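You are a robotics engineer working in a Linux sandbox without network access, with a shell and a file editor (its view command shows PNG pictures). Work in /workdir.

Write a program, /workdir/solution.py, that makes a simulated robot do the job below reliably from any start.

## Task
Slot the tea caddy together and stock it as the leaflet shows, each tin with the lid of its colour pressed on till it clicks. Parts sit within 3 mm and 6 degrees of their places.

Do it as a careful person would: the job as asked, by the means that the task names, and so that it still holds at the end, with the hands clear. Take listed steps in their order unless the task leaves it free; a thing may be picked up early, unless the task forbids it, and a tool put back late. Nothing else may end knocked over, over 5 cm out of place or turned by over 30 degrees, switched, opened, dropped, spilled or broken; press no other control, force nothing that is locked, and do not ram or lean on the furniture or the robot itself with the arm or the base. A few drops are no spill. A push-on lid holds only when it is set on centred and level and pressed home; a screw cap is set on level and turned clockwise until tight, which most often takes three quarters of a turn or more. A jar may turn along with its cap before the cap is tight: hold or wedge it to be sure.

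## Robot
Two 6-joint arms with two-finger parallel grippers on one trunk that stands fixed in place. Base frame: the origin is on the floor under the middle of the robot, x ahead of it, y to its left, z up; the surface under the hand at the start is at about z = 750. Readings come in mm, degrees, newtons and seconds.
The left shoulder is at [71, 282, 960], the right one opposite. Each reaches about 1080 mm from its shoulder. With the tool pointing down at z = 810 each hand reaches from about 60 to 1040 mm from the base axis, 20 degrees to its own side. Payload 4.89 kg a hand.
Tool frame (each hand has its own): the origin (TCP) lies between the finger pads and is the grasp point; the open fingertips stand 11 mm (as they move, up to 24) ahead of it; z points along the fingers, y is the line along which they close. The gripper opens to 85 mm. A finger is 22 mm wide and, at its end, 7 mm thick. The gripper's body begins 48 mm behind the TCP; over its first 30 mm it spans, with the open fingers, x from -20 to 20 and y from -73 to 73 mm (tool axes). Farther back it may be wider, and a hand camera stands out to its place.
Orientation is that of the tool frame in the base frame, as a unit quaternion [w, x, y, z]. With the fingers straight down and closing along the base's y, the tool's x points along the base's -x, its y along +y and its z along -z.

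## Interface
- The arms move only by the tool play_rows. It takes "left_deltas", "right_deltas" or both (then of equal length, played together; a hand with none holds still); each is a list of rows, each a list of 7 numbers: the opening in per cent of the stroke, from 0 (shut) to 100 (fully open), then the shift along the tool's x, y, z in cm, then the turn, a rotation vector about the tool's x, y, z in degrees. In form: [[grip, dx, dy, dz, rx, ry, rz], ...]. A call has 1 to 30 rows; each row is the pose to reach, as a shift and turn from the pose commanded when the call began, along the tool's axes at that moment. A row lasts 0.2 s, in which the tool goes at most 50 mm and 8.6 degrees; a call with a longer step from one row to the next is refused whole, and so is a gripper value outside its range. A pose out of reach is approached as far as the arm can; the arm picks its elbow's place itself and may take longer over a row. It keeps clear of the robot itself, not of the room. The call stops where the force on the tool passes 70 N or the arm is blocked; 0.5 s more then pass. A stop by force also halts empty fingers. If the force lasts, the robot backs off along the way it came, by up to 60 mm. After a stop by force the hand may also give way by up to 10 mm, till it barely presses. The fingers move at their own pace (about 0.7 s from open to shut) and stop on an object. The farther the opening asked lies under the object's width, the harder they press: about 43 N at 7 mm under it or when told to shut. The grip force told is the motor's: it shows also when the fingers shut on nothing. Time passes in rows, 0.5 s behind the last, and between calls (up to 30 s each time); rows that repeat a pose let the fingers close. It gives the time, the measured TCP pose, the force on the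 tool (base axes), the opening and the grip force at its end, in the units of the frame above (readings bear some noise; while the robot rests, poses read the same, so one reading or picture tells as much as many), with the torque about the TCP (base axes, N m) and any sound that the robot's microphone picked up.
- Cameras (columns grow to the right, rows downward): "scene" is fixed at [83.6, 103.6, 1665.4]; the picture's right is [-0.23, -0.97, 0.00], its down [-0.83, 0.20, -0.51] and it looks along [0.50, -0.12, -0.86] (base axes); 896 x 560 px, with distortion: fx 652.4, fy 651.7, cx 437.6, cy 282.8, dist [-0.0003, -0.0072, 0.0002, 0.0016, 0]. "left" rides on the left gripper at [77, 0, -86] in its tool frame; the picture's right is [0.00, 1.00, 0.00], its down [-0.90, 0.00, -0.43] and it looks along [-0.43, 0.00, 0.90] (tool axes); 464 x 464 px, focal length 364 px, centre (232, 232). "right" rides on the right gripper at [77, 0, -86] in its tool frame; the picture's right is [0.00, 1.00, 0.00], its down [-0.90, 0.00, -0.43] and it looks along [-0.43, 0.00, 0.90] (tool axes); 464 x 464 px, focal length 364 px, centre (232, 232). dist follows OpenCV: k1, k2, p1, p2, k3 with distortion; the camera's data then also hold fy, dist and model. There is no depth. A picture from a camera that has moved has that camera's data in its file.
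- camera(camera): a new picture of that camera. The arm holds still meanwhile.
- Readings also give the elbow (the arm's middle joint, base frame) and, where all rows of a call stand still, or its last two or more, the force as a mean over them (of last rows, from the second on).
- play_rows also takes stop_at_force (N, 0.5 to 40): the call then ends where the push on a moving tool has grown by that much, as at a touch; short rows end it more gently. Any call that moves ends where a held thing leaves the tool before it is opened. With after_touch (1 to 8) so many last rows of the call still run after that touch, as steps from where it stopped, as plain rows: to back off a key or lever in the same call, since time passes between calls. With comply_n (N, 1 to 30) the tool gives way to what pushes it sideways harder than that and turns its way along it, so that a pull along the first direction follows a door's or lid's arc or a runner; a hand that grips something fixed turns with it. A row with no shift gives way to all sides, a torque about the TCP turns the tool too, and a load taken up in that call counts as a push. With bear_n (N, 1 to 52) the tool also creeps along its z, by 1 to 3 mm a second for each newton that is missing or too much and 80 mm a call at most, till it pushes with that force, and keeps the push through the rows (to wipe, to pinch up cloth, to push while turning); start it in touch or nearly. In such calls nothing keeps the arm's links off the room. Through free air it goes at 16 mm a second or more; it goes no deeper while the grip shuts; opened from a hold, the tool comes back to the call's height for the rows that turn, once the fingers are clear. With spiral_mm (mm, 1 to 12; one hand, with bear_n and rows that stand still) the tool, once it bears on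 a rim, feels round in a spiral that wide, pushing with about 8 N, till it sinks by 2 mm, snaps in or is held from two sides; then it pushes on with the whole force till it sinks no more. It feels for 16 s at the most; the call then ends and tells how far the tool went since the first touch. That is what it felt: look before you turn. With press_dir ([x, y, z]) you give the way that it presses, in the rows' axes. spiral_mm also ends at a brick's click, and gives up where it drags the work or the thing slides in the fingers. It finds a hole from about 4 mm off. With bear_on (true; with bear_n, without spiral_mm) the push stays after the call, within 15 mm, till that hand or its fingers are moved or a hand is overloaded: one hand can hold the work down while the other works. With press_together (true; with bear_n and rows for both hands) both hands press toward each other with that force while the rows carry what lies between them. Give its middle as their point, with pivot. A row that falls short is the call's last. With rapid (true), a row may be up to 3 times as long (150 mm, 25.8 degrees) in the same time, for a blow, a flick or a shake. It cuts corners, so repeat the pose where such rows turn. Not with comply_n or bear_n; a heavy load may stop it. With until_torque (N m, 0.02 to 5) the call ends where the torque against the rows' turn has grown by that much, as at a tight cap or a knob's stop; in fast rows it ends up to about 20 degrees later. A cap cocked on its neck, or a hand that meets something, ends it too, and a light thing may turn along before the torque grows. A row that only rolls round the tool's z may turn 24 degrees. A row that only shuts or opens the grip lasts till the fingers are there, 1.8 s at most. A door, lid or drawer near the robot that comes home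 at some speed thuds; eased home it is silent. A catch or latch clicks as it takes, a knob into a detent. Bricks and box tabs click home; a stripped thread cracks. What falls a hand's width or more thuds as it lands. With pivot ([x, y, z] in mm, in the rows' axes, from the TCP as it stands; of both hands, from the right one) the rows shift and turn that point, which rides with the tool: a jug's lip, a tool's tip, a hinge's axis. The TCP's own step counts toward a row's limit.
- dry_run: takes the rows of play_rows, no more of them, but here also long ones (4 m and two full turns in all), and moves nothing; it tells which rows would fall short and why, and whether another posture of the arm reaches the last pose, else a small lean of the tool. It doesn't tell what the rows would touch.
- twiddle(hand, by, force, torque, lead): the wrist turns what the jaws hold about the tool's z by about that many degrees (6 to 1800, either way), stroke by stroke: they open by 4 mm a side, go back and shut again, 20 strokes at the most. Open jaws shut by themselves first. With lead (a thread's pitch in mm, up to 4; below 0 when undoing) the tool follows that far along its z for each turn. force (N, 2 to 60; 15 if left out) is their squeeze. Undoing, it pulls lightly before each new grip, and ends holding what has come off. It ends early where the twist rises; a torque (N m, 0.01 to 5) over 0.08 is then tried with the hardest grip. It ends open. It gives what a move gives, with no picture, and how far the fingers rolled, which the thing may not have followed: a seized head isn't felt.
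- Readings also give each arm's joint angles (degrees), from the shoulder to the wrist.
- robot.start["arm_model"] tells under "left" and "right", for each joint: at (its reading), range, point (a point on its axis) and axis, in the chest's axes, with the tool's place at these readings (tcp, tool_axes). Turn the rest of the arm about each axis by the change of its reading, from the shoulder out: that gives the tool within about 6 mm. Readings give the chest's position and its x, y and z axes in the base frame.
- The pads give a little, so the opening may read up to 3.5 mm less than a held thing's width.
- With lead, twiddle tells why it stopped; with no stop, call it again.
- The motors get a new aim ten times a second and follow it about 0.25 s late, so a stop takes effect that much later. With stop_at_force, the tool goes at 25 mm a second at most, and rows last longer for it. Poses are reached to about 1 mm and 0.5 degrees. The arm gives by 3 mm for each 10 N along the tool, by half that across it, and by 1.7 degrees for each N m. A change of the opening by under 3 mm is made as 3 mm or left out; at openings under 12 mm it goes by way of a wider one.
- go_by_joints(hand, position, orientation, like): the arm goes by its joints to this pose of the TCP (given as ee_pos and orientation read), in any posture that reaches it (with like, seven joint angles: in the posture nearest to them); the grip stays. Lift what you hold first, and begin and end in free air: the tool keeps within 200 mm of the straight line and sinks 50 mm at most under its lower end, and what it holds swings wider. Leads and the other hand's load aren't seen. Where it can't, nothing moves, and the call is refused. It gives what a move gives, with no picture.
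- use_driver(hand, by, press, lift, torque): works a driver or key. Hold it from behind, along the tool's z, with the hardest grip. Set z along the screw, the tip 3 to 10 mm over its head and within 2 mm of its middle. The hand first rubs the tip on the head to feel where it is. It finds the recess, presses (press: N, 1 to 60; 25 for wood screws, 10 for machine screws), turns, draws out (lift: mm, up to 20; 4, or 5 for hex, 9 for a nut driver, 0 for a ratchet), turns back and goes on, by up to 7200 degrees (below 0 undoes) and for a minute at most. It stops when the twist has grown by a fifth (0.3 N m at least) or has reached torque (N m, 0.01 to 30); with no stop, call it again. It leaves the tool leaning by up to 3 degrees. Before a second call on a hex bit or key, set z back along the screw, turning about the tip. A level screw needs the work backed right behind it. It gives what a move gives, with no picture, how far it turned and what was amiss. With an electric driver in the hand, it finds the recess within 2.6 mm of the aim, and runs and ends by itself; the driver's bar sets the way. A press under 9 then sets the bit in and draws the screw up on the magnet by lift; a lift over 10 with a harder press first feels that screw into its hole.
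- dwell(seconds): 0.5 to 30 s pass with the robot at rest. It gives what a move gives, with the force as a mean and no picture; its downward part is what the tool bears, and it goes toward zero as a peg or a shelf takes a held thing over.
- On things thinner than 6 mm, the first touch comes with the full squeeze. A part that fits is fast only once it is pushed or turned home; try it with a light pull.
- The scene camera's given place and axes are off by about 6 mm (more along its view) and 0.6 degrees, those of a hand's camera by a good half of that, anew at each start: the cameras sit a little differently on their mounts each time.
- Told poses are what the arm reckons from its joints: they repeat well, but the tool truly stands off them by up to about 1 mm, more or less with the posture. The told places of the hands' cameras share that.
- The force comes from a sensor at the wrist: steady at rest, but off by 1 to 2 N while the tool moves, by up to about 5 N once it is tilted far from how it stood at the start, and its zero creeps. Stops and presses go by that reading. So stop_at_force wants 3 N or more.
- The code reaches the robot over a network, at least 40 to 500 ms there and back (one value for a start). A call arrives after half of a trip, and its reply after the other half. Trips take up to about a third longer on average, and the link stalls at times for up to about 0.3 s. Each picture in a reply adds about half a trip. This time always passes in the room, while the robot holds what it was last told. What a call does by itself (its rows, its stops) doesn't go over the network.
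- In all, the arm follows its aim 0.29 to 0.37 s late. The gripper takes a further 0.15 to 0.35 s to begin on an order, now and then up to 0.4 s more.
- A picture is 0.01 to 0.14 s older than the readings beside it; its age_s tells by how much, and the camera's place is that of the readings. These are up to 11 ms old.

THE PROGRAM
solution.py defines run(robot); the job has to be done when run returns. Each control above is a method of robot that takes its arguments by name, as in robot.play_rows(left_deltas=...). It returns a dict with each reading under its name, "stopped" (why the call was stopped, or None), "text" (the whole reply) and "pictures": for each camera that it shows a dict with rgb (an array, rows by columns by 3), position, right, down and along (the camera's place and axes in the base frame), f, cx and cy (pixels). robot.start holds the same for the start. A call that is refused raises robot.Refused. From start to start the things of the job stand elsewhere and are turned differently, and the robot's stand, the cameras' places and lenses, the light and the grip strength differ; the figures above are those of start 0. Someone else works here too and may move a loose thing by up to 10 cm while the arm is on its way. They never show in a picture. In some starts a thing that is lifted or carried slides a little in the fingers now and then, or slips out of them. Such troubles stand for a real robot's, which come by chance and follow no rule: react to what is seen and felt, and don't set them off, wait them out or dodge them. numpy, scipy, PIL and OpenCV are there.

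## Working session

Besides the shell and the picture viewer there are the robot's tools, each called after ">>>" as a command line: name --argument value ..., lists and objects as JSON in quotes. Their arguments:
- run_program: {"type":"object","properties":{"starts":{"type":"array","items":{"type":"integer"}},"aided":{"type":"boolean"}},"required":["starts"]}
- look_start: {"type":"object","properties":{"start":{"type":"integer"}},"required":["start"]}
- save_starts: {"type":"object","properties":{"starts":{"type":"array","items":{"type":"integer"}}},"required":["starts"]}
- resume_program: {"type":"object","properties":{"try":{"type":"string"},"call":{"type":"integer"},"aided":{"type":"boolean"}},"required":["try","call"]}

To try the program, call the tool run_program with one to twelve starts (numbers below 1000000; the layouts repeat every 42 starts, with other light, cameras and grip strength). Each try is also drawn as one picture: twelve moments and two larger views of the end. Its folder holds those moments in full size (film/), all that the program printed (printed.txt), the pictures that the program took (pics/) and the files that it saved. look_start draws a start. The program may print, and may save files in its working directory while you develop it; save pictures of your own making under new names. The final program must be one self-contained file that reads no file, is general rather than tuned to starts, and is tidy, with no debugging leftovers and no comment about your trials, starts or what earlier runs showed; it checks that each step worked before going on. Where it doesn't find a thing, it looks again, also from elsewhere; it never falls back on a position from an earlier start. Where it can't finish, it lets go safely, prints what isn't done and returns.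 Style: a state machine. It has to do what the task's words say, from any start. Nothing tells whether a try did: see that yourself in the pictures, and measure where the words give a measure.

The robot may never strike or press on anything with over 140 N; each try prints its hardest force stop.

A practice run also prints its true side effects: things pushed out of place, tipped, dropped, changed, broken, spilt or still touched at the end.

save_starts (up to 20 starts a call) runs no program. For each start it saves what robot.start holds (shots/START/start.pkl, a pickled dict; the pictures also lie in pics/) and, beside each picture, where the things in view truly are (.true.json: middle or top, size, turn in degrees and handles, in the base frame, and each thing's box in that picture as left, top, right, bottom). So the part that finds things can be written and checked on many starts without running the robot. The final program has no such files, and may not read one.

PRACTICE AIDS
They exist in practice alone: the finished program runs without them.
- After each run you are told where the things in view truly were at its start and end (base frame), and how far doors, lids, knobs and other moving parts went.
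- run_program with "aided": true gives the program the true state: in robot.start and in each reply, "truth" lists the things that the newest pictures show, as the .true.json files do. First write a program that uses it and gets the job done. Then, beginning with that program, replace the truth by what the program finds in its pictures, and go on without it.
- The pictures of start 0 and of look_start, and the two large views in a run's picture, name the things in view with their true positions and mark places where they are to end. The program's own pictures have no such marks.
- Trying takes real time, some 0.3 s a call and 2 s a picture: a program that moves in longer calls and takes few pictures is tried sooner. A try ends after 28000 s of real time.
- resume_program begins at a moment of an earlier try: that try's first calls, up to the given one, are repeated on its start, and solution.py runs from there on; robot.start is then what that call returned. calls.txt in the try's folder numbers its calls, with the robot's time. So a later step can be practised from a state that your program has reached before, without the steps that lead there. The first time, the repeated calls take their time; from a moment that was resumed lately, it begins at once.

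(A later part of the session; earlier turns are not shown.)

```bash
cd /workdir && cat src/d_view.py src/e_parts.py
```

```text
# ---------------------------------------------------------------- pictures

HUES = {"red": (2, 8, 0.45), "yellow": (48, 7, 0.6), "green": (136, 25, 0.35), "blue": (219, 10, 0.5),
        "brown": (23, 8, 0.38), "wood": (35, 9, 0.33), "board": (27, 10, 0.33)}


def ramp(value, zero, one):
    return np.clip((value - zero) / (one - zero), 0, 1)


def lookup(image, uv):
    """The image's values at pixel places of any array shape."""
    cloud = uv.reshape(-1, 2).astype(np.float32)
    rows = -(-len(cloud) // 1024)
    cloud = np.resize(cloud, (max(rows, 1), 1024, 2))
    found = cv2.remap(image, cloud, None, cv2.INTER_LINEAR, borderMode=cv2.BORDER_CONSTANT, borderValue=0)
    return found.reshape(-1, *image.shape[2:])[:uv[..., 0].size].reshape(uv.shape[:-1] + image.shape[2:])


class View:
    """A picture with its camera; that of a hand follows the calibration of that hand's mount."""

    def __init__(self, picture, arm=None):
        self.rgb = np.asarray(picture["rgb"])[..., :3]
        axes = np.stack([picture["right"], picture["down"], picture["along"]], 1)
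        self.told = pose(picture["position"], Rotation.from_matrix(axes).as_matrix())
        self.focal = np.array([picture["f"], picture.get("fy", picture["f"])])
        self.centre = np.array([picture["cx"], picture["cy"]]) - 0.5
        self.dist = picture.get("dist")
        self.arm = arm
        self.tool, self.opening = (self.told @ inv(CAMERA_MOUNT), arm.opening) if arm else (None, None)
        self.held = arm.load.shape.at(self.tool @ arm.load.in_hand) if arm and arm.load else []

    @property
    def camera(self):
        return nudged(self.told, self.arm.mount) if self.arm else self.told

    @property
    def eye(self):
        return self.camera[:3, 3]

    def project(self, points, camera=None):
        q = apply(inv(self.camera if camera is None else camera), points)
        depth = np.maximum(q[..., 2], 1.0)
        x, y = np.clip(q[..., 0] / depth, -3, 3), np.clip(q[..., 1] / depth, -3, 3)
        if self.dist is not None:
            k1, k2, p1, p2, k3 = self.dist
            r2 = np.minimum(x * x + y * y, 1.5)
            gain = 1 + r2 * (k1 + r2 * (k2 + r2 * k3))
            x, y = x * gain + 2 * p1 * x * y + p2 * (r2 + 2 * x * x), y * gain + p1 * (r2 + 2 * y * y) + 2 * p2 * x * y
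        return np.stack([x, y], -1) * self.focal + self.centre

    def cover(self, solids, grow=0):
        """The pixels that the solids take up, grown by so many pixels."""
        mask = np.zeros(self.rgb.shape[:2], np.uint8)
        back = inv(self.camera)
        for solid in solids:
            corners = solid.corners()
            if (apply(back, corners)[:, 2] < 5).any():
                corners = solid.skin(solid.half.max() / 8)
                corners = corners[apply(back, corners)[:, 2] > 5]
            if len(corners) > 2:
                cv2.fillConvexPoly(mask, cv2.convexHull(self.project(corners).round().astype(np.int32)), 1)
        return cv2.dilate(mask, np.ones((2 * grow + 1, 2 * grow + 1), np.uint8)) > 0

    def clear(self):
        """1 where a pixel shows the room, 0 at the border and behind the hand's own fingers."""
        mask = np.zeros(self.rgb.shape[:2], np.float32)
        mask[3:-3, 3:-3] = 1
        if self.arm:
            fingers = [s.moved(self.tool) for s in finger_solids(self.opening) + PALM_SOLIDS[:2]]
            mask[self.cover(fingers, 3 if self.arm.calibrated else 14)] = 0
        return mask

    def sees(self, points, hiders=()):
        """For each point: whether it is in the picture with none of the solids before it."""
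        seen, hiders = lookup(self.clear, self.project(points)) > 0.99, [*hiders, *self.held]
        if seen.any() and hiders:
            points = points + 2 * unit(self.eye - points)
            middle = points[seen].mean(0)
            sight = self.eye + np.linspace(0, 1, 40)[:, None] * (middle - self.eye)
            reach = np.linalg.norm(points[seen] - middle, axis=1).max() + 12
            for solid in hiders:
                if solid.distance(sight).min() < reach:
                    seen &= ~solid.hides(self.eye, points, 0.7)
        return seen

    @property
    @functools.lru_cache(maxsize=20)
    def standout(self):
        """From 0 to 1 for each pixel: whether it is part of a small patch that is brighter than its surroundings."""
        value = cv2.GaussianBlur(self.hsv[..., 2], (0, 0), 1.0)
        floor = cv2.morphologyEx(value, cv2.MORPH_OPEN, np.ones((61, 61), np.uint8))
        return ramp(value / floor, 1.15, 1.45)

    @property
    @functools.lru_cache(maxsize=8)
    def smooth(self):
        return cv2.GaussianBlur(self.rgb.astype(np.float32), (0, 0), 0.7)

    @functools.lru_cache(maxsize=18)
    def gradients(self, blur):
        """Per pixel the sums over the colours of gx*gx, gx*gy and gy*gy, in units of the picture's grain."""
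        image = cv2.GaussianBlur(self.rgb.astype(np.float32), (0, 0), blur) * np.float32(blur / 8.8)
        gx, gy = cv2.Sobel(image, -1, 1, 0), cv2.Sobel(image, -1, 0, 1)
        tensor = cv2.merge([cv2.transform(product, np.ones((1, 3))) for product in (gx * gx, gx * gy, gy * gy)])
        return tensor / np.float32(max(np.percentile(tensor[::3, ::3, 0] + tensor[::3, ::3, 2], 40), 0.3))

    def edginess(self, uv, normal, blur=1.1):
        """From 0 to 1: how clearly an edge with this normal passes through each pixel place."""
        xx, xy, yy = np.moveaxis(lookup(self.gradients(blur), uv), -1, 0)
        across = xx * normal[..., 0] ** 2 + 2 * xy * normal[..., 0] * normal[..., 1] + yy * normal[..., 1] ** 2
        strength = np.maximum(np.sqrt(np.maximum(across, 0)) - np.sqrt(np.maximum(xx + yy - across, 0)) - 0.7, 0)
        return strength / (strength + 4.0)

    @property
    @functools.lru_cache(maxsize=20)
    def hsv(self):
        """Hue, saturation and value, with the camera's colour cast taken out."""
        image = cv2.GaussianBlur(self.rgb.astype(np.float32), (0, 0), 0.9) + 2
        pixels = image[::4, ::4].reshape(-1, 3)
        tint = pixels / pixels.mean(1, keepdims=True)
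        grey = tint[(np.ptp(tint, axis=1) < 0.3) & (pixels.mean(1) > 20)]
        cast = np.median(grey, 0) / (0.975, 0.995, 1.03) if len(grey) > 300 else np.ones(3)
        return cv2.cvtColor((image / np.clip(cast, 0.92, 1.08) / 255).astype(np.float32), cv2.COLOR_RGB2HSV)

    @functools.lru_cache(maxsize=20)
    def likeness(self, colour):
        """From 0 to 1 for each pixel: how much it is of that colour."""
        hue, saturation, value = cv2.split(self.hsv)
        if colour == "white":
            level = float(np.percentile(value[self.clear > 0], 25))
            return ramp(saturation, 0.24, 0.14) * ramp(value, min(1.5 * level, 0.24), min(3.6 * level, 0.6))
        middle, spread, strength = HUES[colour]
        return (ramp(np.abs(wrap(hue - middle)), 1.6 * spread, spread) * ramp(saturation, 0.55 * strength, strength)
                * ramp(value * saturation, 0.02, 0.04))

    def snap(self, uv, normal, reach):
        """The offset along the normal to the best edge within reach, and whether there is one."""
        steps = np.arange(-reach - 0.75, reach + 0.76, 0.25)
        along = np.stack([normal[:, 1], -normal[:, 0]], -1)
        line = uv[:, None] + normal[:, None] * steps[:, None]
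        profile = sum(lookup(self.smooth, line + k * along[:, None]) for k in (-1.2, 0, 1.2)) / 3
        slope = np.linalg.norm(profile[:, 4:] - profile[:, :-4], axis=2)
        places = steps[3:-3]
        before, peak, after = slope[:, :-2], slope[:, 1:-1], slope[:, 2:]
        merit = np.where((peak >= before) & (peak >= after), peak / (1 + (places / reach) ** 2), 0)
        rows, best = np.arange(len(uv)), merit.argmax(1)
        before, peak, after = before[rows, best], peak[rows, best], after[rows, best]
        offset = places[best] + 0.125 * np.clip((after - before) / (2 * peak - before - after + 1e-6), -1, 1)
        weight = self.edginess(uv + normal * offset[:, None], normal) * (merit[rows, best] > 0)
        return offset, weight


# ---------------------------------------------------------------- fitting shapes to pictures

class Shape:
    """The solids of a thing and the edges that it shows: straight lines, rims (radius, z) and round sides."""

    def __init__(self, solids, lines=(), rims=(), sides=(), spacing=4.0, detail=None):
        self.solids, self.lines, self.sides, self.spacing = solids, lines, sides, spacing
        self.detail = solids if detail is None else detail
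        points, ways = [], []
        for a, b in lines:
            a, way = np.array(a, float), np.subtract(b, a)
            count = max(3, int(np.linalg.norm(way) / spacing))
            points.append(a + way * (np.arange(count)[:, None] + 1) / (count + 1))
            ways.append(np.tile(unit(way), (count, 1)))
        for radius, z in rims:
            angles = np.linspace(0, 2 * np.pi, int(2 * np.pi * radius / spacing), endpoint=False)
            ring = np.stack([np.cos(angles), np.sin(angles), 0 * angles], -1)
            points.append(radius * ring + z * Z)
            ways.append(np.cross(Z, ring))
        self.points, self.ways = np.vstack(points), np.vstack(ways)

    def skin(self):
        return np.vstack([solid.skin(7.0) for solid in self.solids])

    def at(self, T):
        return [solid.moved(T) for solid in self.solids]

    def edges(self, T, view, hiders=()):
        """Points and directions, in the shape's frame, of the edges that this view can show."""
        eye = apply(inv(T), view.eye)
        points, ways = [self.points], [self.ways]
        for (radius, low, high), sign in itertools.product(self.sides, (1, -1)):
            if np.hypot(*eye[:2]) > radius + 5:
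                angle = np.arctan2(eye[1], eye[0]) + sign * np.arccos(radius / np.hypot(*eye[:2]))
                heights = np.linspace(low, high, max(2, int((high - low) / self.spacing)) + 2)[1:-1, None]
                points.append(radius * np.array([np.cos(angle), np.sin(angle), 0]) + heights * Z)
                ways.append(np.tile(Z, (len(heights), 1)))
        points, ways = np.vstack(points), np.vstack(ways)
        placed = apply(T, points)
        seen = np.linalg.norm(view.project(placed + ways @ T[:3, :3].T) - view.project(placed), axis=1) > 0.15
        for solid in self.detail:
            seen &= ~solid.hides(eye, points, -0.25)
        seen[seen] = view.sees(placed[seen], hiders)
        return points[seen], ways[seen]


def project_edges(view, poses, points, ways):
    """Pixel places and normals of edge points, for one pose or a stack of them."""
    axes = np.swapaxes(poses[..., :3, :3], -1, -2)
    placed = points @ axes + poses[..., None, :3, 3]
    uv = view.project(placed)
    along = unit(view.project(placed + ways @ axes) - uv)
    return uv, np.stack([-along[..., 1], along[..., 0]], -1)


def edge_scores(shape, poses, views, hiders=(), tolerance=0.0, most=160):
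    """For each of some nearby poses, from 0 to 1: how well edges within the tolerance bear the shape out."""
    poses = np.asarray(poses)
    total, count = np.zeros(len(poses)), 0
    middle = poses[np.linalg.norm(poses[:, :3, 3] - poses[:, :3, 3].mean(0), axis=1).argmin()]
    for view in views:
        points, ways = shape.edges(middle, view, hiders)
        every = len(points) // most + 1
        if len(points):
            pixels = tolerance * view.focal[0] / np.linalg.norm(apply(middle, points.mean(0)) - view.eye)
            blur = 1.1 if pixels < 2.5 else 2.0 if pixels < 5 else 3.5
            for i in range(0, len(poses), 2000):
                uv, normal = project_edges(view, poses[i:i + 2000], points[::every], ways[::every])
                total[i:i + 2000] += every * view.edginess(uv, normal, blur).sum(1)
            count += len(points)
    return total / max(count, 20)


def pose_grid(T, **spans):
    """Poses round T; each of x, y, z, rx, ry, rz that is given as (half range, step) is varied."""
    names = ("x", "y", "z", "rx", "ry", "rz")
    values = [np.arange(-round(spans[n][0] / spans[n][1]), round(spans[n][0] / spans[n][1]) + 1) * spans[n][1]
              if n in spans else [0.0] for n in names]
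    steps = np.stack(np.meshgrid(*values), -1).reshape(-1, 6)
    grid = np.tile(np.eye(4), (len(steps), 1, 1))
    grid[:, :3, :3], grid[:, :3, 3] = turn(steps[:, 3:]), steps[:, :3]
    return T @ grid


def sweep(shape, T, views, hiders=(), about=None, **spans):
    """The pose of a grid round T, along its own axes or those of about, at which the edges fit best."""
    about = T if about is None else about
    grid = pose_grid(about, **spans) @ inv(about) @ T
    tolerance = max(step for name, (_, step) in spans.items() if len(name) == 1)
    return grid[edge_scores(shape, grid, views, hiders, tolerance).argmax()]


def refine(shape, start, views, slack, hiders=(), reaches=(3.0, 2.0, 1.5), arm=None, about=None):
    """Fits the pose to the edges; slack is how far it may stray along and about its own axes or those of about.

    With arm, that hand's camera mount is fitted along. Returns the pose and the share of edge points borne out."""
    about = start if about is None else about
    slack = np.r_[np.maximum(slack, 1e-3), [4.0] * 3 + [0.5] * 3 if arm else []]
    step = np.r_[np.zeros(6), arm.mount if arm else []]
    support = 0.0
    for reach in reaches:
        T, matches, count = stepped(start, step, about), [], 0
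        for view in views:
            points, ways = shape.edges(T, view, hiders)
            count += len(points)
            if len(points):
                uv, normal = project_edges(view, T, points, ways)
                offset, weight = view.snap(uv, normal, reach)
                matches.append((view, points, uv + normal * offset[:, None], normal, weight))
        if count < 8:
            return T, 0.0

        def misses(step):
            T = stepped(start, step, about)
            return np.concatenate([((view.project(apply(T, points), nudged(view.told, step[6:]) if arm else None) - found)
                                    * normal).sum(1) for view, points, found, normal, _ in matches])

        weights = np.concatenate([match[4] for match in matches])
        miss = misses(step)
        slopes = np.stack([(misses(step + 0.01 * e) - miss) / 0.01 for e in np.eye(len(step))], 1)
        change = np.zeros(len(step))
        for k in range(6):
            w = weights / (1 + ((miss + slopes @ change) / (reach / min(1 + k, 3.5))) ** 2)
            change = -np.linalg.solve((slopes.T * w) @ slopes + np.diag(slack ** -2.0), (slopes.T * w) @ miss + step / slack ** 2)
        step = step + change
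        support = ((np.abs(miss + slopes @ change) < 0.9) & (weights > 0.15)).sum() / max(count, 20)
        if arm:
            arm.mount = step[6:]
    return stepped(start, step, about), support


# ---------------------------------------------------------------- the parts
# Each shape's origin is the middle of its underside. The caddy's x runs from left to right, its y to the back.

TABLE_Z = 750.0
TABLE_WIDTH = 695.0
BASE_TOP, GROOVE_FLOOR, PITCH = 20.0, 10.0, 68.0
WALL_TOP = BASE_TOP + 44.0
NOTCH_DEPTH = 22.0
TRAY_TOP, FIN_TOP = 6.0, 26.5
RACK_FLOOR, RACK_PITCH = 8.0, 34.0
TIN_HEIGHT, POT_HEIGHT, LID_HEIGHT, CLIP_HEIGHT = 74.0, 70.0, 14.0, 21.0
CLIP_DEPTH, LID_SEAT = 18.0, 63.0
TEA_COLOURS, POT_COLOURS = ("green", "red", "yellow"), ("white", "brown", "blue")


def outline(x0, y0, x1, y1, z):
    corners = [(x0, y0, z), (x1, y0, z), (x1, y1, z), (x0, y1, z)]
    return list(zip(corners, corners[1:] + corners[:1]))


def box_lines(x0, y0, z0, x1, y1, z1):
    return (outline(x0, y0, x1, y1, z0) + outline(x0, y0, x1, y1, z1)
            + [((x, y, z0), (x, y, z1)) for x in (x0, x1) for y in (y0, y1)])


def wall_shape(length, height, notches, from_top):
    """A 5 mm board along x with notches in its upper or lower edge."""
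    cut, back = (height, 0.0) if from_top else (0.0, height)
    floor = height - NOTCH_DEPTH if from_top else NOTCH_DEPTH
    lead = cut + 1.5 * np.sign(floor - cut)
    ends = [-length / 2] + [x + side * 2.8 for x in notches for side in (-1, 1)] + [length / 2]
    detail, lines = [box((ends[0], -2.5, back), (ends[-1], 2.5, floor))], []
    for x0, x1 in zip(ends[::2], ends[1::2]):
        detail.append(box((x0, -2.5, back), (x1, 2.5, lead)))
        detail.append(box((x0 + 1.5 * (x0 > ends[0]), -2.5, back), (x1 - 1.5 * (x1 < ends[-1]), 2.5, cut)))
        lines += [((x0 + 1, y, cut), (x1 - 1, y, cut)) for y in (-2.5, 2.5)]
    for y in (-2.5, 2.5):
        lines += [((ends[0], y, back), (ends[-1], y, back))] + [((x, y, 0), (x, y, height)) for x in (ends[0], ends[-1])]
        lines += [((x, y, floor), (x, y, lead)) for x in ends[1:-1]] + [((x - 2.2, y, floor), (x + 2.2, y, floor)) for x in notches]
    lines += [((x, -2.2, z), (x, 2.2, z)) for x in (ends[0], ends[-1]) for z in (0, height)]
    lines += [((x, -2.2, z), (x, 2.2, z)) for x in ends[1:-1] for z in (floor, lead)]
    return Shape([box((ends[0], -2.5, 0), (ends[-1], 2.5, height))], lines, detail=detail)


def joined(parts, spacing):
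    """One shape made of (shape, pose) pairs."""
    return Shape([solid for shape, T in parts for solid in shape.at(T)],
                 [apply(T, line) for shape, T in parts for line in shape.lines
                  if np.linalg.norm(np.subtract(*line)) > 30], spacing=spacing,
                 detail=[solid.moved(T) for shape, T in parts for solid in shape.detail])


GROOVES = PITCH * np.array([-1.5, -0.5, 0.5, 1.5])
BASE = Shape([box((-123, -90, 0), (123, 90, BASE_TOP))], outline(-123, -90, 123, 90, BASE_TOP))
GROOVED_BASE = Shape(BASE.solids, BASE.lines + [((x + s, -78, BASE_TOP), (x + s, 78, BASE_TOP)) for x in GROOVES for s in (-3, 3)])
SHORT_WALL = wall_shape(160, 54, (-PITCH, 0, PITCH), True)
LONG_WALL = wall_shape(228, 44, GROOVES, False)
TALL_WALL = wall_shape(228, 105, GROOVES, False)
WALL_PLACES = ([(SHORT_WALL, flat((x, 0, GROOVE_FLOOR), 90)) for x in GROOVES]
               + [(shape, flat((0, y, BASE_TOP))) for shape, y in zip((LONG_WALL, LONG_WALL, TALL_WALL), (-PITCH, 0, PITCH))])
TIN = Shape([drum(26, 0, 64), drum(24, 60, TIN_HEIGHT)], rims=[(26, 0), (22.9, TIN_HEIGHT)], sides=[(26, 2, 60)], spacing=3,
            detail=[drum(26, 0, 62), drum(22.9, 60, TIN_HEIGHT)])
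POT = Shape([drum(25, 0, POT_HEIGHT), drum(22, 60, 88)], rims=[(25, 0), (25, POT_HEIGHT), (23, POT_HEIGHT)],
            sides=[(25, 2, 68)], spacing=3, detail=[drum(25, 0, POT_HEIGHT), drum(20.5, 60, 86)])
LID = Shape([drum(27.3, 0, LID_HEIGHT)], rims=[(27.3, 0), (27.2, LID_HEIGHT - 0.2)], sides=[(27.3, 1, 13)], spacing=3)
CLIP = Shape([box((-20, -5.5, 0), (20, 5.5, CLIP_HEIGHT))], box_lines(-20, -5.5, 0, 20, 5.5, CLIP_HEIGHT), spacing=2)

TABLE = Shape([box((0, 0, -40), (TABLE_WIDTH, 1200, 0))],
              [((0, 0, 0), (TABLE_WIDTH, 0, 0))] + [((x, 0, 0), (x, 700, 0)) for x in (0, TABLE_WIDTH)], spacing=10)
ROOM_WALL = box((TABLE_WIDTH, -2000, -750), (TABLE_WIDTH + 400, 2500, 1500))
TRAY = Shape([box((-130, -145, 0), (130, 145, TRAY_TOP))] + [box((x - 20, -124, 0), (x + 20, -119.4, FIN_TOP)) for x in (-80, 4, 88)],
             outline(-130, -145, 130, 145, TRAY_TOP), spacing=8)
RACK = Shape([box((-126, -60, 0), (126, 60, 22))], outline(-126, -60, 126, 60, 22), spacing=8)
RACK_WALLS = [TALL_WALL, LONG_WALL, LONG_WALL] + [SHORT_WALL] * 4
SHEET = pose((0, 0, 8.5), turn(X * 59.7))
LEAFLET = Shape([box((-210, 0, -4), (210, 299, 0)).moved(SHEET), box((-210, 0, 0), (210, 170, 4)),
                 box((-210, 100, 0), (210, 170, 170))],
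                [apply(SHEET, line) for line in outline(-210, 0, 210, 299, 0)], spacing=8)
LEAFLET.detail = []
PLAN_MIDDLE, PLAN_PITCH, PLAN_TINS, PLAN_POTS, PLAN_CLIPS = 100.6, 25.6, 58.0, 32.5, 19.3
ROBOT_BODY = [box((-110, -520, 0), (150, 520, 800)), drum(45, 800, 1500).moved(pose((-40, 0, 0))),
              drum(70, 790, 900).moved(pose((60, 420, 0))), drum(70, 790, 900).moved(pose((60, -420, 0)))]

# The middles of the areas in which the fixtures are searched for, along the table's axes.
BASE_ON_TABLE, RACK_ON_TABLE = flat((185, 160, 0)), flat((199, 390, 0))
TRAY_ON_TABLE, LEAFLET_ON_TABLE = flat((485, 185, 0)), flat((320, 550, 0))
STOCK_AREA, LEAFLET_AREA = box((0, 0, 0), (TABLE_WIDTH, 1200, 120)), box((0, 490, 0), (TABLE_WIDTH - 130, 1200, 275))


def rack_slot(index):
    return flat(((index - 3) * RACK_PITCH, 0, RACK_FLOOR), 90)


FULL_RACK = joined([(shape, rack_slot(i)) for i, shape in enumerate(RACK_WALLS)], 8)
ON_TABLE = (8, 8, 1.0, 0, 0, 3)
```

```bash
cd /workdir && cat src/f_find.py src/g_stock.py
```

```text
# ---------------------------------------------------------------- finding the fixtures

def plan_view(view, image, frame, size, step):
    """An image of this view, redrawn on the xy plane of frame, from its origin on."""
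    x, y = np.meshgrid(np.arange(0, size[0], step), np.arange(0, size[1], step))
    return lookup(image, view.project(apply(frame, np.stack([x, y, 0 * x], -1))))


def base_candidates(view, count=4):
    """Poses at which this view shows a patch of the base's colour, size and stripes."""
    step, corner = 4.0, np.array([0.0, -800.0, TABLE_Z + BASE_TOP])
    board = plan_view(view, view.likeness("board") * view.clear, pose(corner), (1100, 1600), step)
    value = plan_view(view, np.log(view.hsv[..., 2]), pose(corner), (1100, 1600), step)
    stripes = np.clip(3 * (ndimage.grey_closing(value, 5) - value), 0, 1) * ndimage.minimum_filter(ndimage.grey_closing(board, 5), 5)
    x, y = np.meshgrid(*[np.arange(-44, 45) * step] * 2)
    yaws, scores = np.arange(0, 180, 4.0), []
    for yaw in yaws:
        u, v, _ = np.moveaxis(np.abs(np.stack([x, y, 0 * x], -1) @ turn(Z * yaw)), -1, 0)
        inside, near = (u < 123) & (v < 90), (u < 145) & (v < 112)
        groove = (np.abs(u % PITCH - PITCH / 2) < 5) & (u < 110) & (v < 78)
        patch = inside / inside.sum() - 0.7 * (near & ~inside) / (near & ~inside).sum()
        lines = groove / groove.sum() - inside / inside.sum()
        scores.append(cv2.filter2D(board, -1, patch.astype(np.float32), borderType=cv2.BORDER_CONSTANT)
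                      + cv2.filter2D(stripes, -1, lines.astype(np.float32), borderType=cv2.BORDER_CONSTANT))
    scores, found = np.array(scores), []
    for _ in range(count):
        k, row, column = np.unravel_index(scores.argmax(), scores.shape)
        if scores[k, row, column] < 0.3:
            break
        found.append(flat(corner + (column * step, row * step, -BASE_TOP), yaws[k]))
        scores[:, max(row - 12, 0):row + 13, max(column - 12, 0):column + 13] = 0
    return found


def locate_base(view):
    """The base's pose as this view shows it, its back turned away from the robot; None if it is not there."""
    best, found = 0.45, None
    for T in base_candidates(view):
        T = sweep(GROOVED_BASE, T, [view], x=(12, 3), y=(15, 3), rz=(6, 1.5))
        T, support = refine(GROOVED_BASE, T, [view], ON_TABLE)
        support *= min(1.0, len(GROOVED_BASE.edges(T, view)[0]) / len(GROOVED_BASE.points) + 0.2)
        if support > best:
            best, found = support, T if T[:2, 1] @ T[:2, 3] > 0 else T @ flat((0, 0, 0), 180)
    return found


def locate_table(base, views):
    """The frame of the table's front left corner; None if the views do not bear it out."""
    grid = base @ pose_grid(np.eye(4), x=(48, 4), y=(48, 4), rz=(12, 1.5)) @ inv(BASE_ON_TABLE)
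    T = grid[edge_scores(TABLE, grid, views, BASE.at(base), 5.0).argmax()]
    T, support = refine(TABLE, T, views, (15, 15, 2, 0, 0, 2), BASE.at(base), (6, 4, 2))
    return flat((*T[:2, 3], TABLE_Z), heading(T[:3, 0])) if support > 0.25 else None


def locate_fixture(shape, T, views, hiders, span):
    """The pose of something that stands level within span of T, and the share of its edges borne out."""
    views = sorted(views, key=lambda view: -len(shape.edges(T, view, hiders)[0]))[:4]
    T = sweep(shape, T, views, hiders, x=(span, 5), y=(span, 5), rz=(12, 1.5))
    return refine(shape, T, views, ON_TABLE, hiders, (5, 3, 2, 1.5))


def read_leaflet(leaflet, views, hiders):
    """The colours of the tins, the pots and the clips from left to right, as the plan on the leaflet shows them."""
    def row(height, half_size, colours):
        x, y = np.meshgrid(np.linspace(-1, 1, 5) * half_size[0], np.linspace(-1, 1, 5) * half_size[1])
        shares = np.zeros((3, 3))
        for column, view in itertools.product(range(3), views):
            points = apply(leaflet @ SHEET, np.stack([x + PLAN_MIDDLE + (column - 1) * PLAN_PITCH, y + height, 0 * x], -1))
            points = points.reshape(-1, 3)
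            if not any(solid.hides(view.eye, points, 2.0).any() for solid in hiders):
                shares[column] += [lookup(view.likeness(c) * view.clear, view.project(points)).mean() for c in colours]
        orders = sorted(itertools.permutations(range(3)), key=lambda order: -shares[range(3), order].sum())
        lead = shares[range(3), orders[0]].sum() - shares[range(3), orders[1]].sum()
        return [colours[i] for i in orders[0]] if lead > 0.25 else None

    return row(PLAN_TINS, (5, 5), TEA_COLOURS), row(PLAN_POTS, (8, 5), POT_COLOURS)

# ---------------------------------------------------------------- finding loose things

def merit_of(found):
    return found[1]


def resting(shape, poses, platforms):
    """Level poses brought down on the table or the nearest platform, or tipped where they lie across its edge."""
    poses = np.array(poses).reshape(-1, 4, 4)
    platform = min(platforms, key=lambda solid: solid.distance(poses[:, :3, 3].mean(0)))
    floor, rise = platform.T[2, 3] - platform.half[2], 2 * platform.half[2]
    corners = shape.solids[0].corners() @ poses[:, :3, :3].transpose(0, 2, 1)
    poses[:, 2, 3] = floor - corners[..., 2].min(1)
    middle = (poses[:, :3, 3] + corners.mean(1)) * (1, 1, 0) + floor * Z
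    local = platform.local(middle)
    beyond = (local - np.clip(local, -platform.half, platform.half)) * (1, 1, 0) @ platform.T[:3, :3].T
    outside, away = np.linalg.norm(beyond, axis=1), unit(beyond)
    extent = ((corners - corners.mean(1, keepdims=True)) * away[:, None]).sum(2).max(1)
    tilt = np.where((outside > 0) & (outside < extent), np.degrees(np.arctan2(rise, outside + extent)), 0)
    tipping, heel = turn(np.cross(Z, away) * tilt[:, None]), middle + away * extent[:, None]
    poses[:, :3, 3] = heel + (tipping @ (poses[:, :3, 3] - heel)[..., None])[..., 0] + rise * (outside == 0)[:, None] * Z
    poses[:, :3, :3] = tipping @ poses[:, :3, :3]
    return poses


def colour_share(shape, T, colour, views, hiders=()):
    """How much of the thing's visible body shows that colour."""
    skin, shares = shape.solids[0].skin(min(4.0, shape.solids[0].half.min() / 2)), []
    for view in views:
        eye = apply(inv(T), view.eye)
        seen = ~np.any([solid.hides(eye, skin, -0.3) for solid in shape.solids], 0)
        points = apply(T, skin[seen & (shape.solids[0].distance(skin + unit(eye - skin)) > 0.15)])
        uv = view.project(points[view.sees(points, hiders)])
        shares.append(lookup(view.likeness(colour), uv))
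    shares = np.concatenate(shares)
    return shares.sum() / max(len(shares), 20)


def colour_peaks(colour, size, height, views, table, known, count):
    """Places on the table where the views agree on a patch of that colour at that height, among no known things."""
    step, frame, sums = 3.0, table @ pose((0, 0, height)), 0
    for view in views:
        free = view.clear * ~view.cover(known, 2)
        image = view.likeness(colour) * (view.standout * view.cover(TABLE.at(table)) if colour == "white" else 1)
        sums = sums + plan_view(view, np.dstack([image * free, free]), frame, (TABLE_WIDTH, 800), step)
    votes = ndimage.gaussian_filter(sums[..., 0] / (sums[..., 1] + 0.7), size / 4 / step)
    rows, columns = np.nonzero((votes == ndimage.maximum_filter(votes, 9)) & (votes > 0.03))
    return [apply(table, (columns[i] * step, rows[i] * step, 0)) for i in np.argsort(-votes[rows, columns])[:count]]


def stances(shape, place, platforms, stance):
    """Poses in which a thing may rest, turned by stance, with its middle near this place."""
    oblong = not shape.solids[0].cylinder or stance[2, 2] < 0.5
    span, step = (12, 2) if shape is CLIP else (27, 3)
    level = pose_grid(pose(place), x=(span, step), y=(span, step), **({"rz": (90, 7.5)} if oblong else {}))
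    return resting(shape, level @ pose(axes=stance) @ pose(-shape.solids[0].T[:3, 3]), platforms)


def best_of(shape, poses, views, hiders, tolerance):
    """Of many poses near each other, the one whose edges fit best."""
    groups = np.round(poses[:, :3, 0] / 0.5) @ (1, 10, 100)
    scores = np.zeros(len(poses))
    for group in np.unique(groups):
        scores[groups == group] = edge_scores(shape, poses[groups == group], views, hiders, tolerance, 60)
    return poses[scores.argmax()]


def nearest_views(views, place, count, hiders=()):
    """The views that show a place best: near, and with nothing in the way."""
    marks = place + np.vstack([18 * np.eye(3), -18 * np.eye(3)[:2]])
    merits = [view.sees(marks, hiders).mean() ** 2 / np.linalg.norm(view.eye - place) for view in views]
    return [views[i] for i in np.argsort(merits)[::-1][:count] if merits[i] > 0]


def fit_loose(shape, colour, T, views, hiders, seated=False):
    """The pose fitted from near T, and a merit from 0 to 1 for how well edges and colour bear it out."""
    slack = (6, 6, 2, 5, 5, 0) if shape.solids[0].cylinder else (5, 5, 3, 8, 8, 8) if shape is CLIP else (3, 2, 2, 2, 1, 1)
    about = pose(T[:3, 3]) if seated else T
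    T, support = refine(shape, T, views, (5, 5, 0.1, 0.1, 0.1, slack[5]) if seated else slack, hiders, (3, 2.5, 2, 1.5), about=about)
    return T, support * min(1.0, colour_share(shape, T, colour, views, hiders) / 0.55)


def slot_contrast(clip, height, views, hiders):
    """How clearly the views show a slot along a clip's narrow face at that height; None if they do not show the face."""
    x, y = np.meshgrid(np.linspace(-15, 15, 12), np.linspace(-3.6, 3.6, 13))
    points = apply(clip, np.stack([x, y, height + 0 * x], -1))
    outward = clip[:3, 2] * np.sign(height - CLIP_HEIGHT / 2)
    contrasts = []
    for view in views:
        seen = view.sees(points.reshape(-1, 3), hiders).reshape(x.shape).all(0)
        if seen.sum() > 4 and angle_between(outward, view.eye - points[6, 6]) < 62:
            profile = np.median(lookup(view.smooth, view.project(points[:, seen])).sum(2), 1)
            bends = profile - np.linspace(profile[0], profile[-1], len(profile))
            contrasts.append(np.ptp(bends) / (profile.max() + 30))
    return max(contrasts, default=None)


def fit_near(shape, colour, place, views, platforms, fins, known):
    """The likeliest pose of a loose thing whose middle is near this place, and its merit."""
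    starts = [stances(shape, place, platforms, stance) for stance in [np.eye(3)] + [turn(X * 90)] * (shape is CLIP)]
    if shape is CLIP:
        starts += [pose_grid(fin.T @ pose((0, 0, FIN_TOP / 2 - CLIP_DEPTH)), x=(8, 2), z=(2, 2))
                   for fin in fins if fin.distance(place) < 20]
    return max((fit_loose(shape, colour, best_of(shape, poses, views, known, 2.5), views, known) for poses in starts), key=merit_of)


def find_loose(shape, colour, views, table, platforms, fins, known):
    """The likeliest pose of a loose thing among the known solids, and its merit."""
    size, height = 2 * shape.solids[0].half[0], min(2 * shape.solids[0].half[2], 20)
    height = POT_HEIGHT + 5 if shape is POT and colour == "white" else height
    best = None, 0.0
    for place in colour_peaks(colour, size, height, views, table, known, 8):
        near = nearest_views(views, place + height * Z, 5, known)
        found = fit_near(shape, colour, place, near, platforms, fins, known) if near else best
        if near and 0.3 < found[1] < 0.8:
            middle = apply(found[0], shape.solids[0].T[:3, 3])
            found = max(found, fit_near(shape, colour, middle, near, platforms, fins, known), key=merit_of)
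        if found[1] > best[1] and TABLE.solids[0].distance(apply(inv(table), found[0][:3, 3]) * (1, 1, 0)) < 2:
            best = found
        if best[1] > 0.7:
            break
    return best
```

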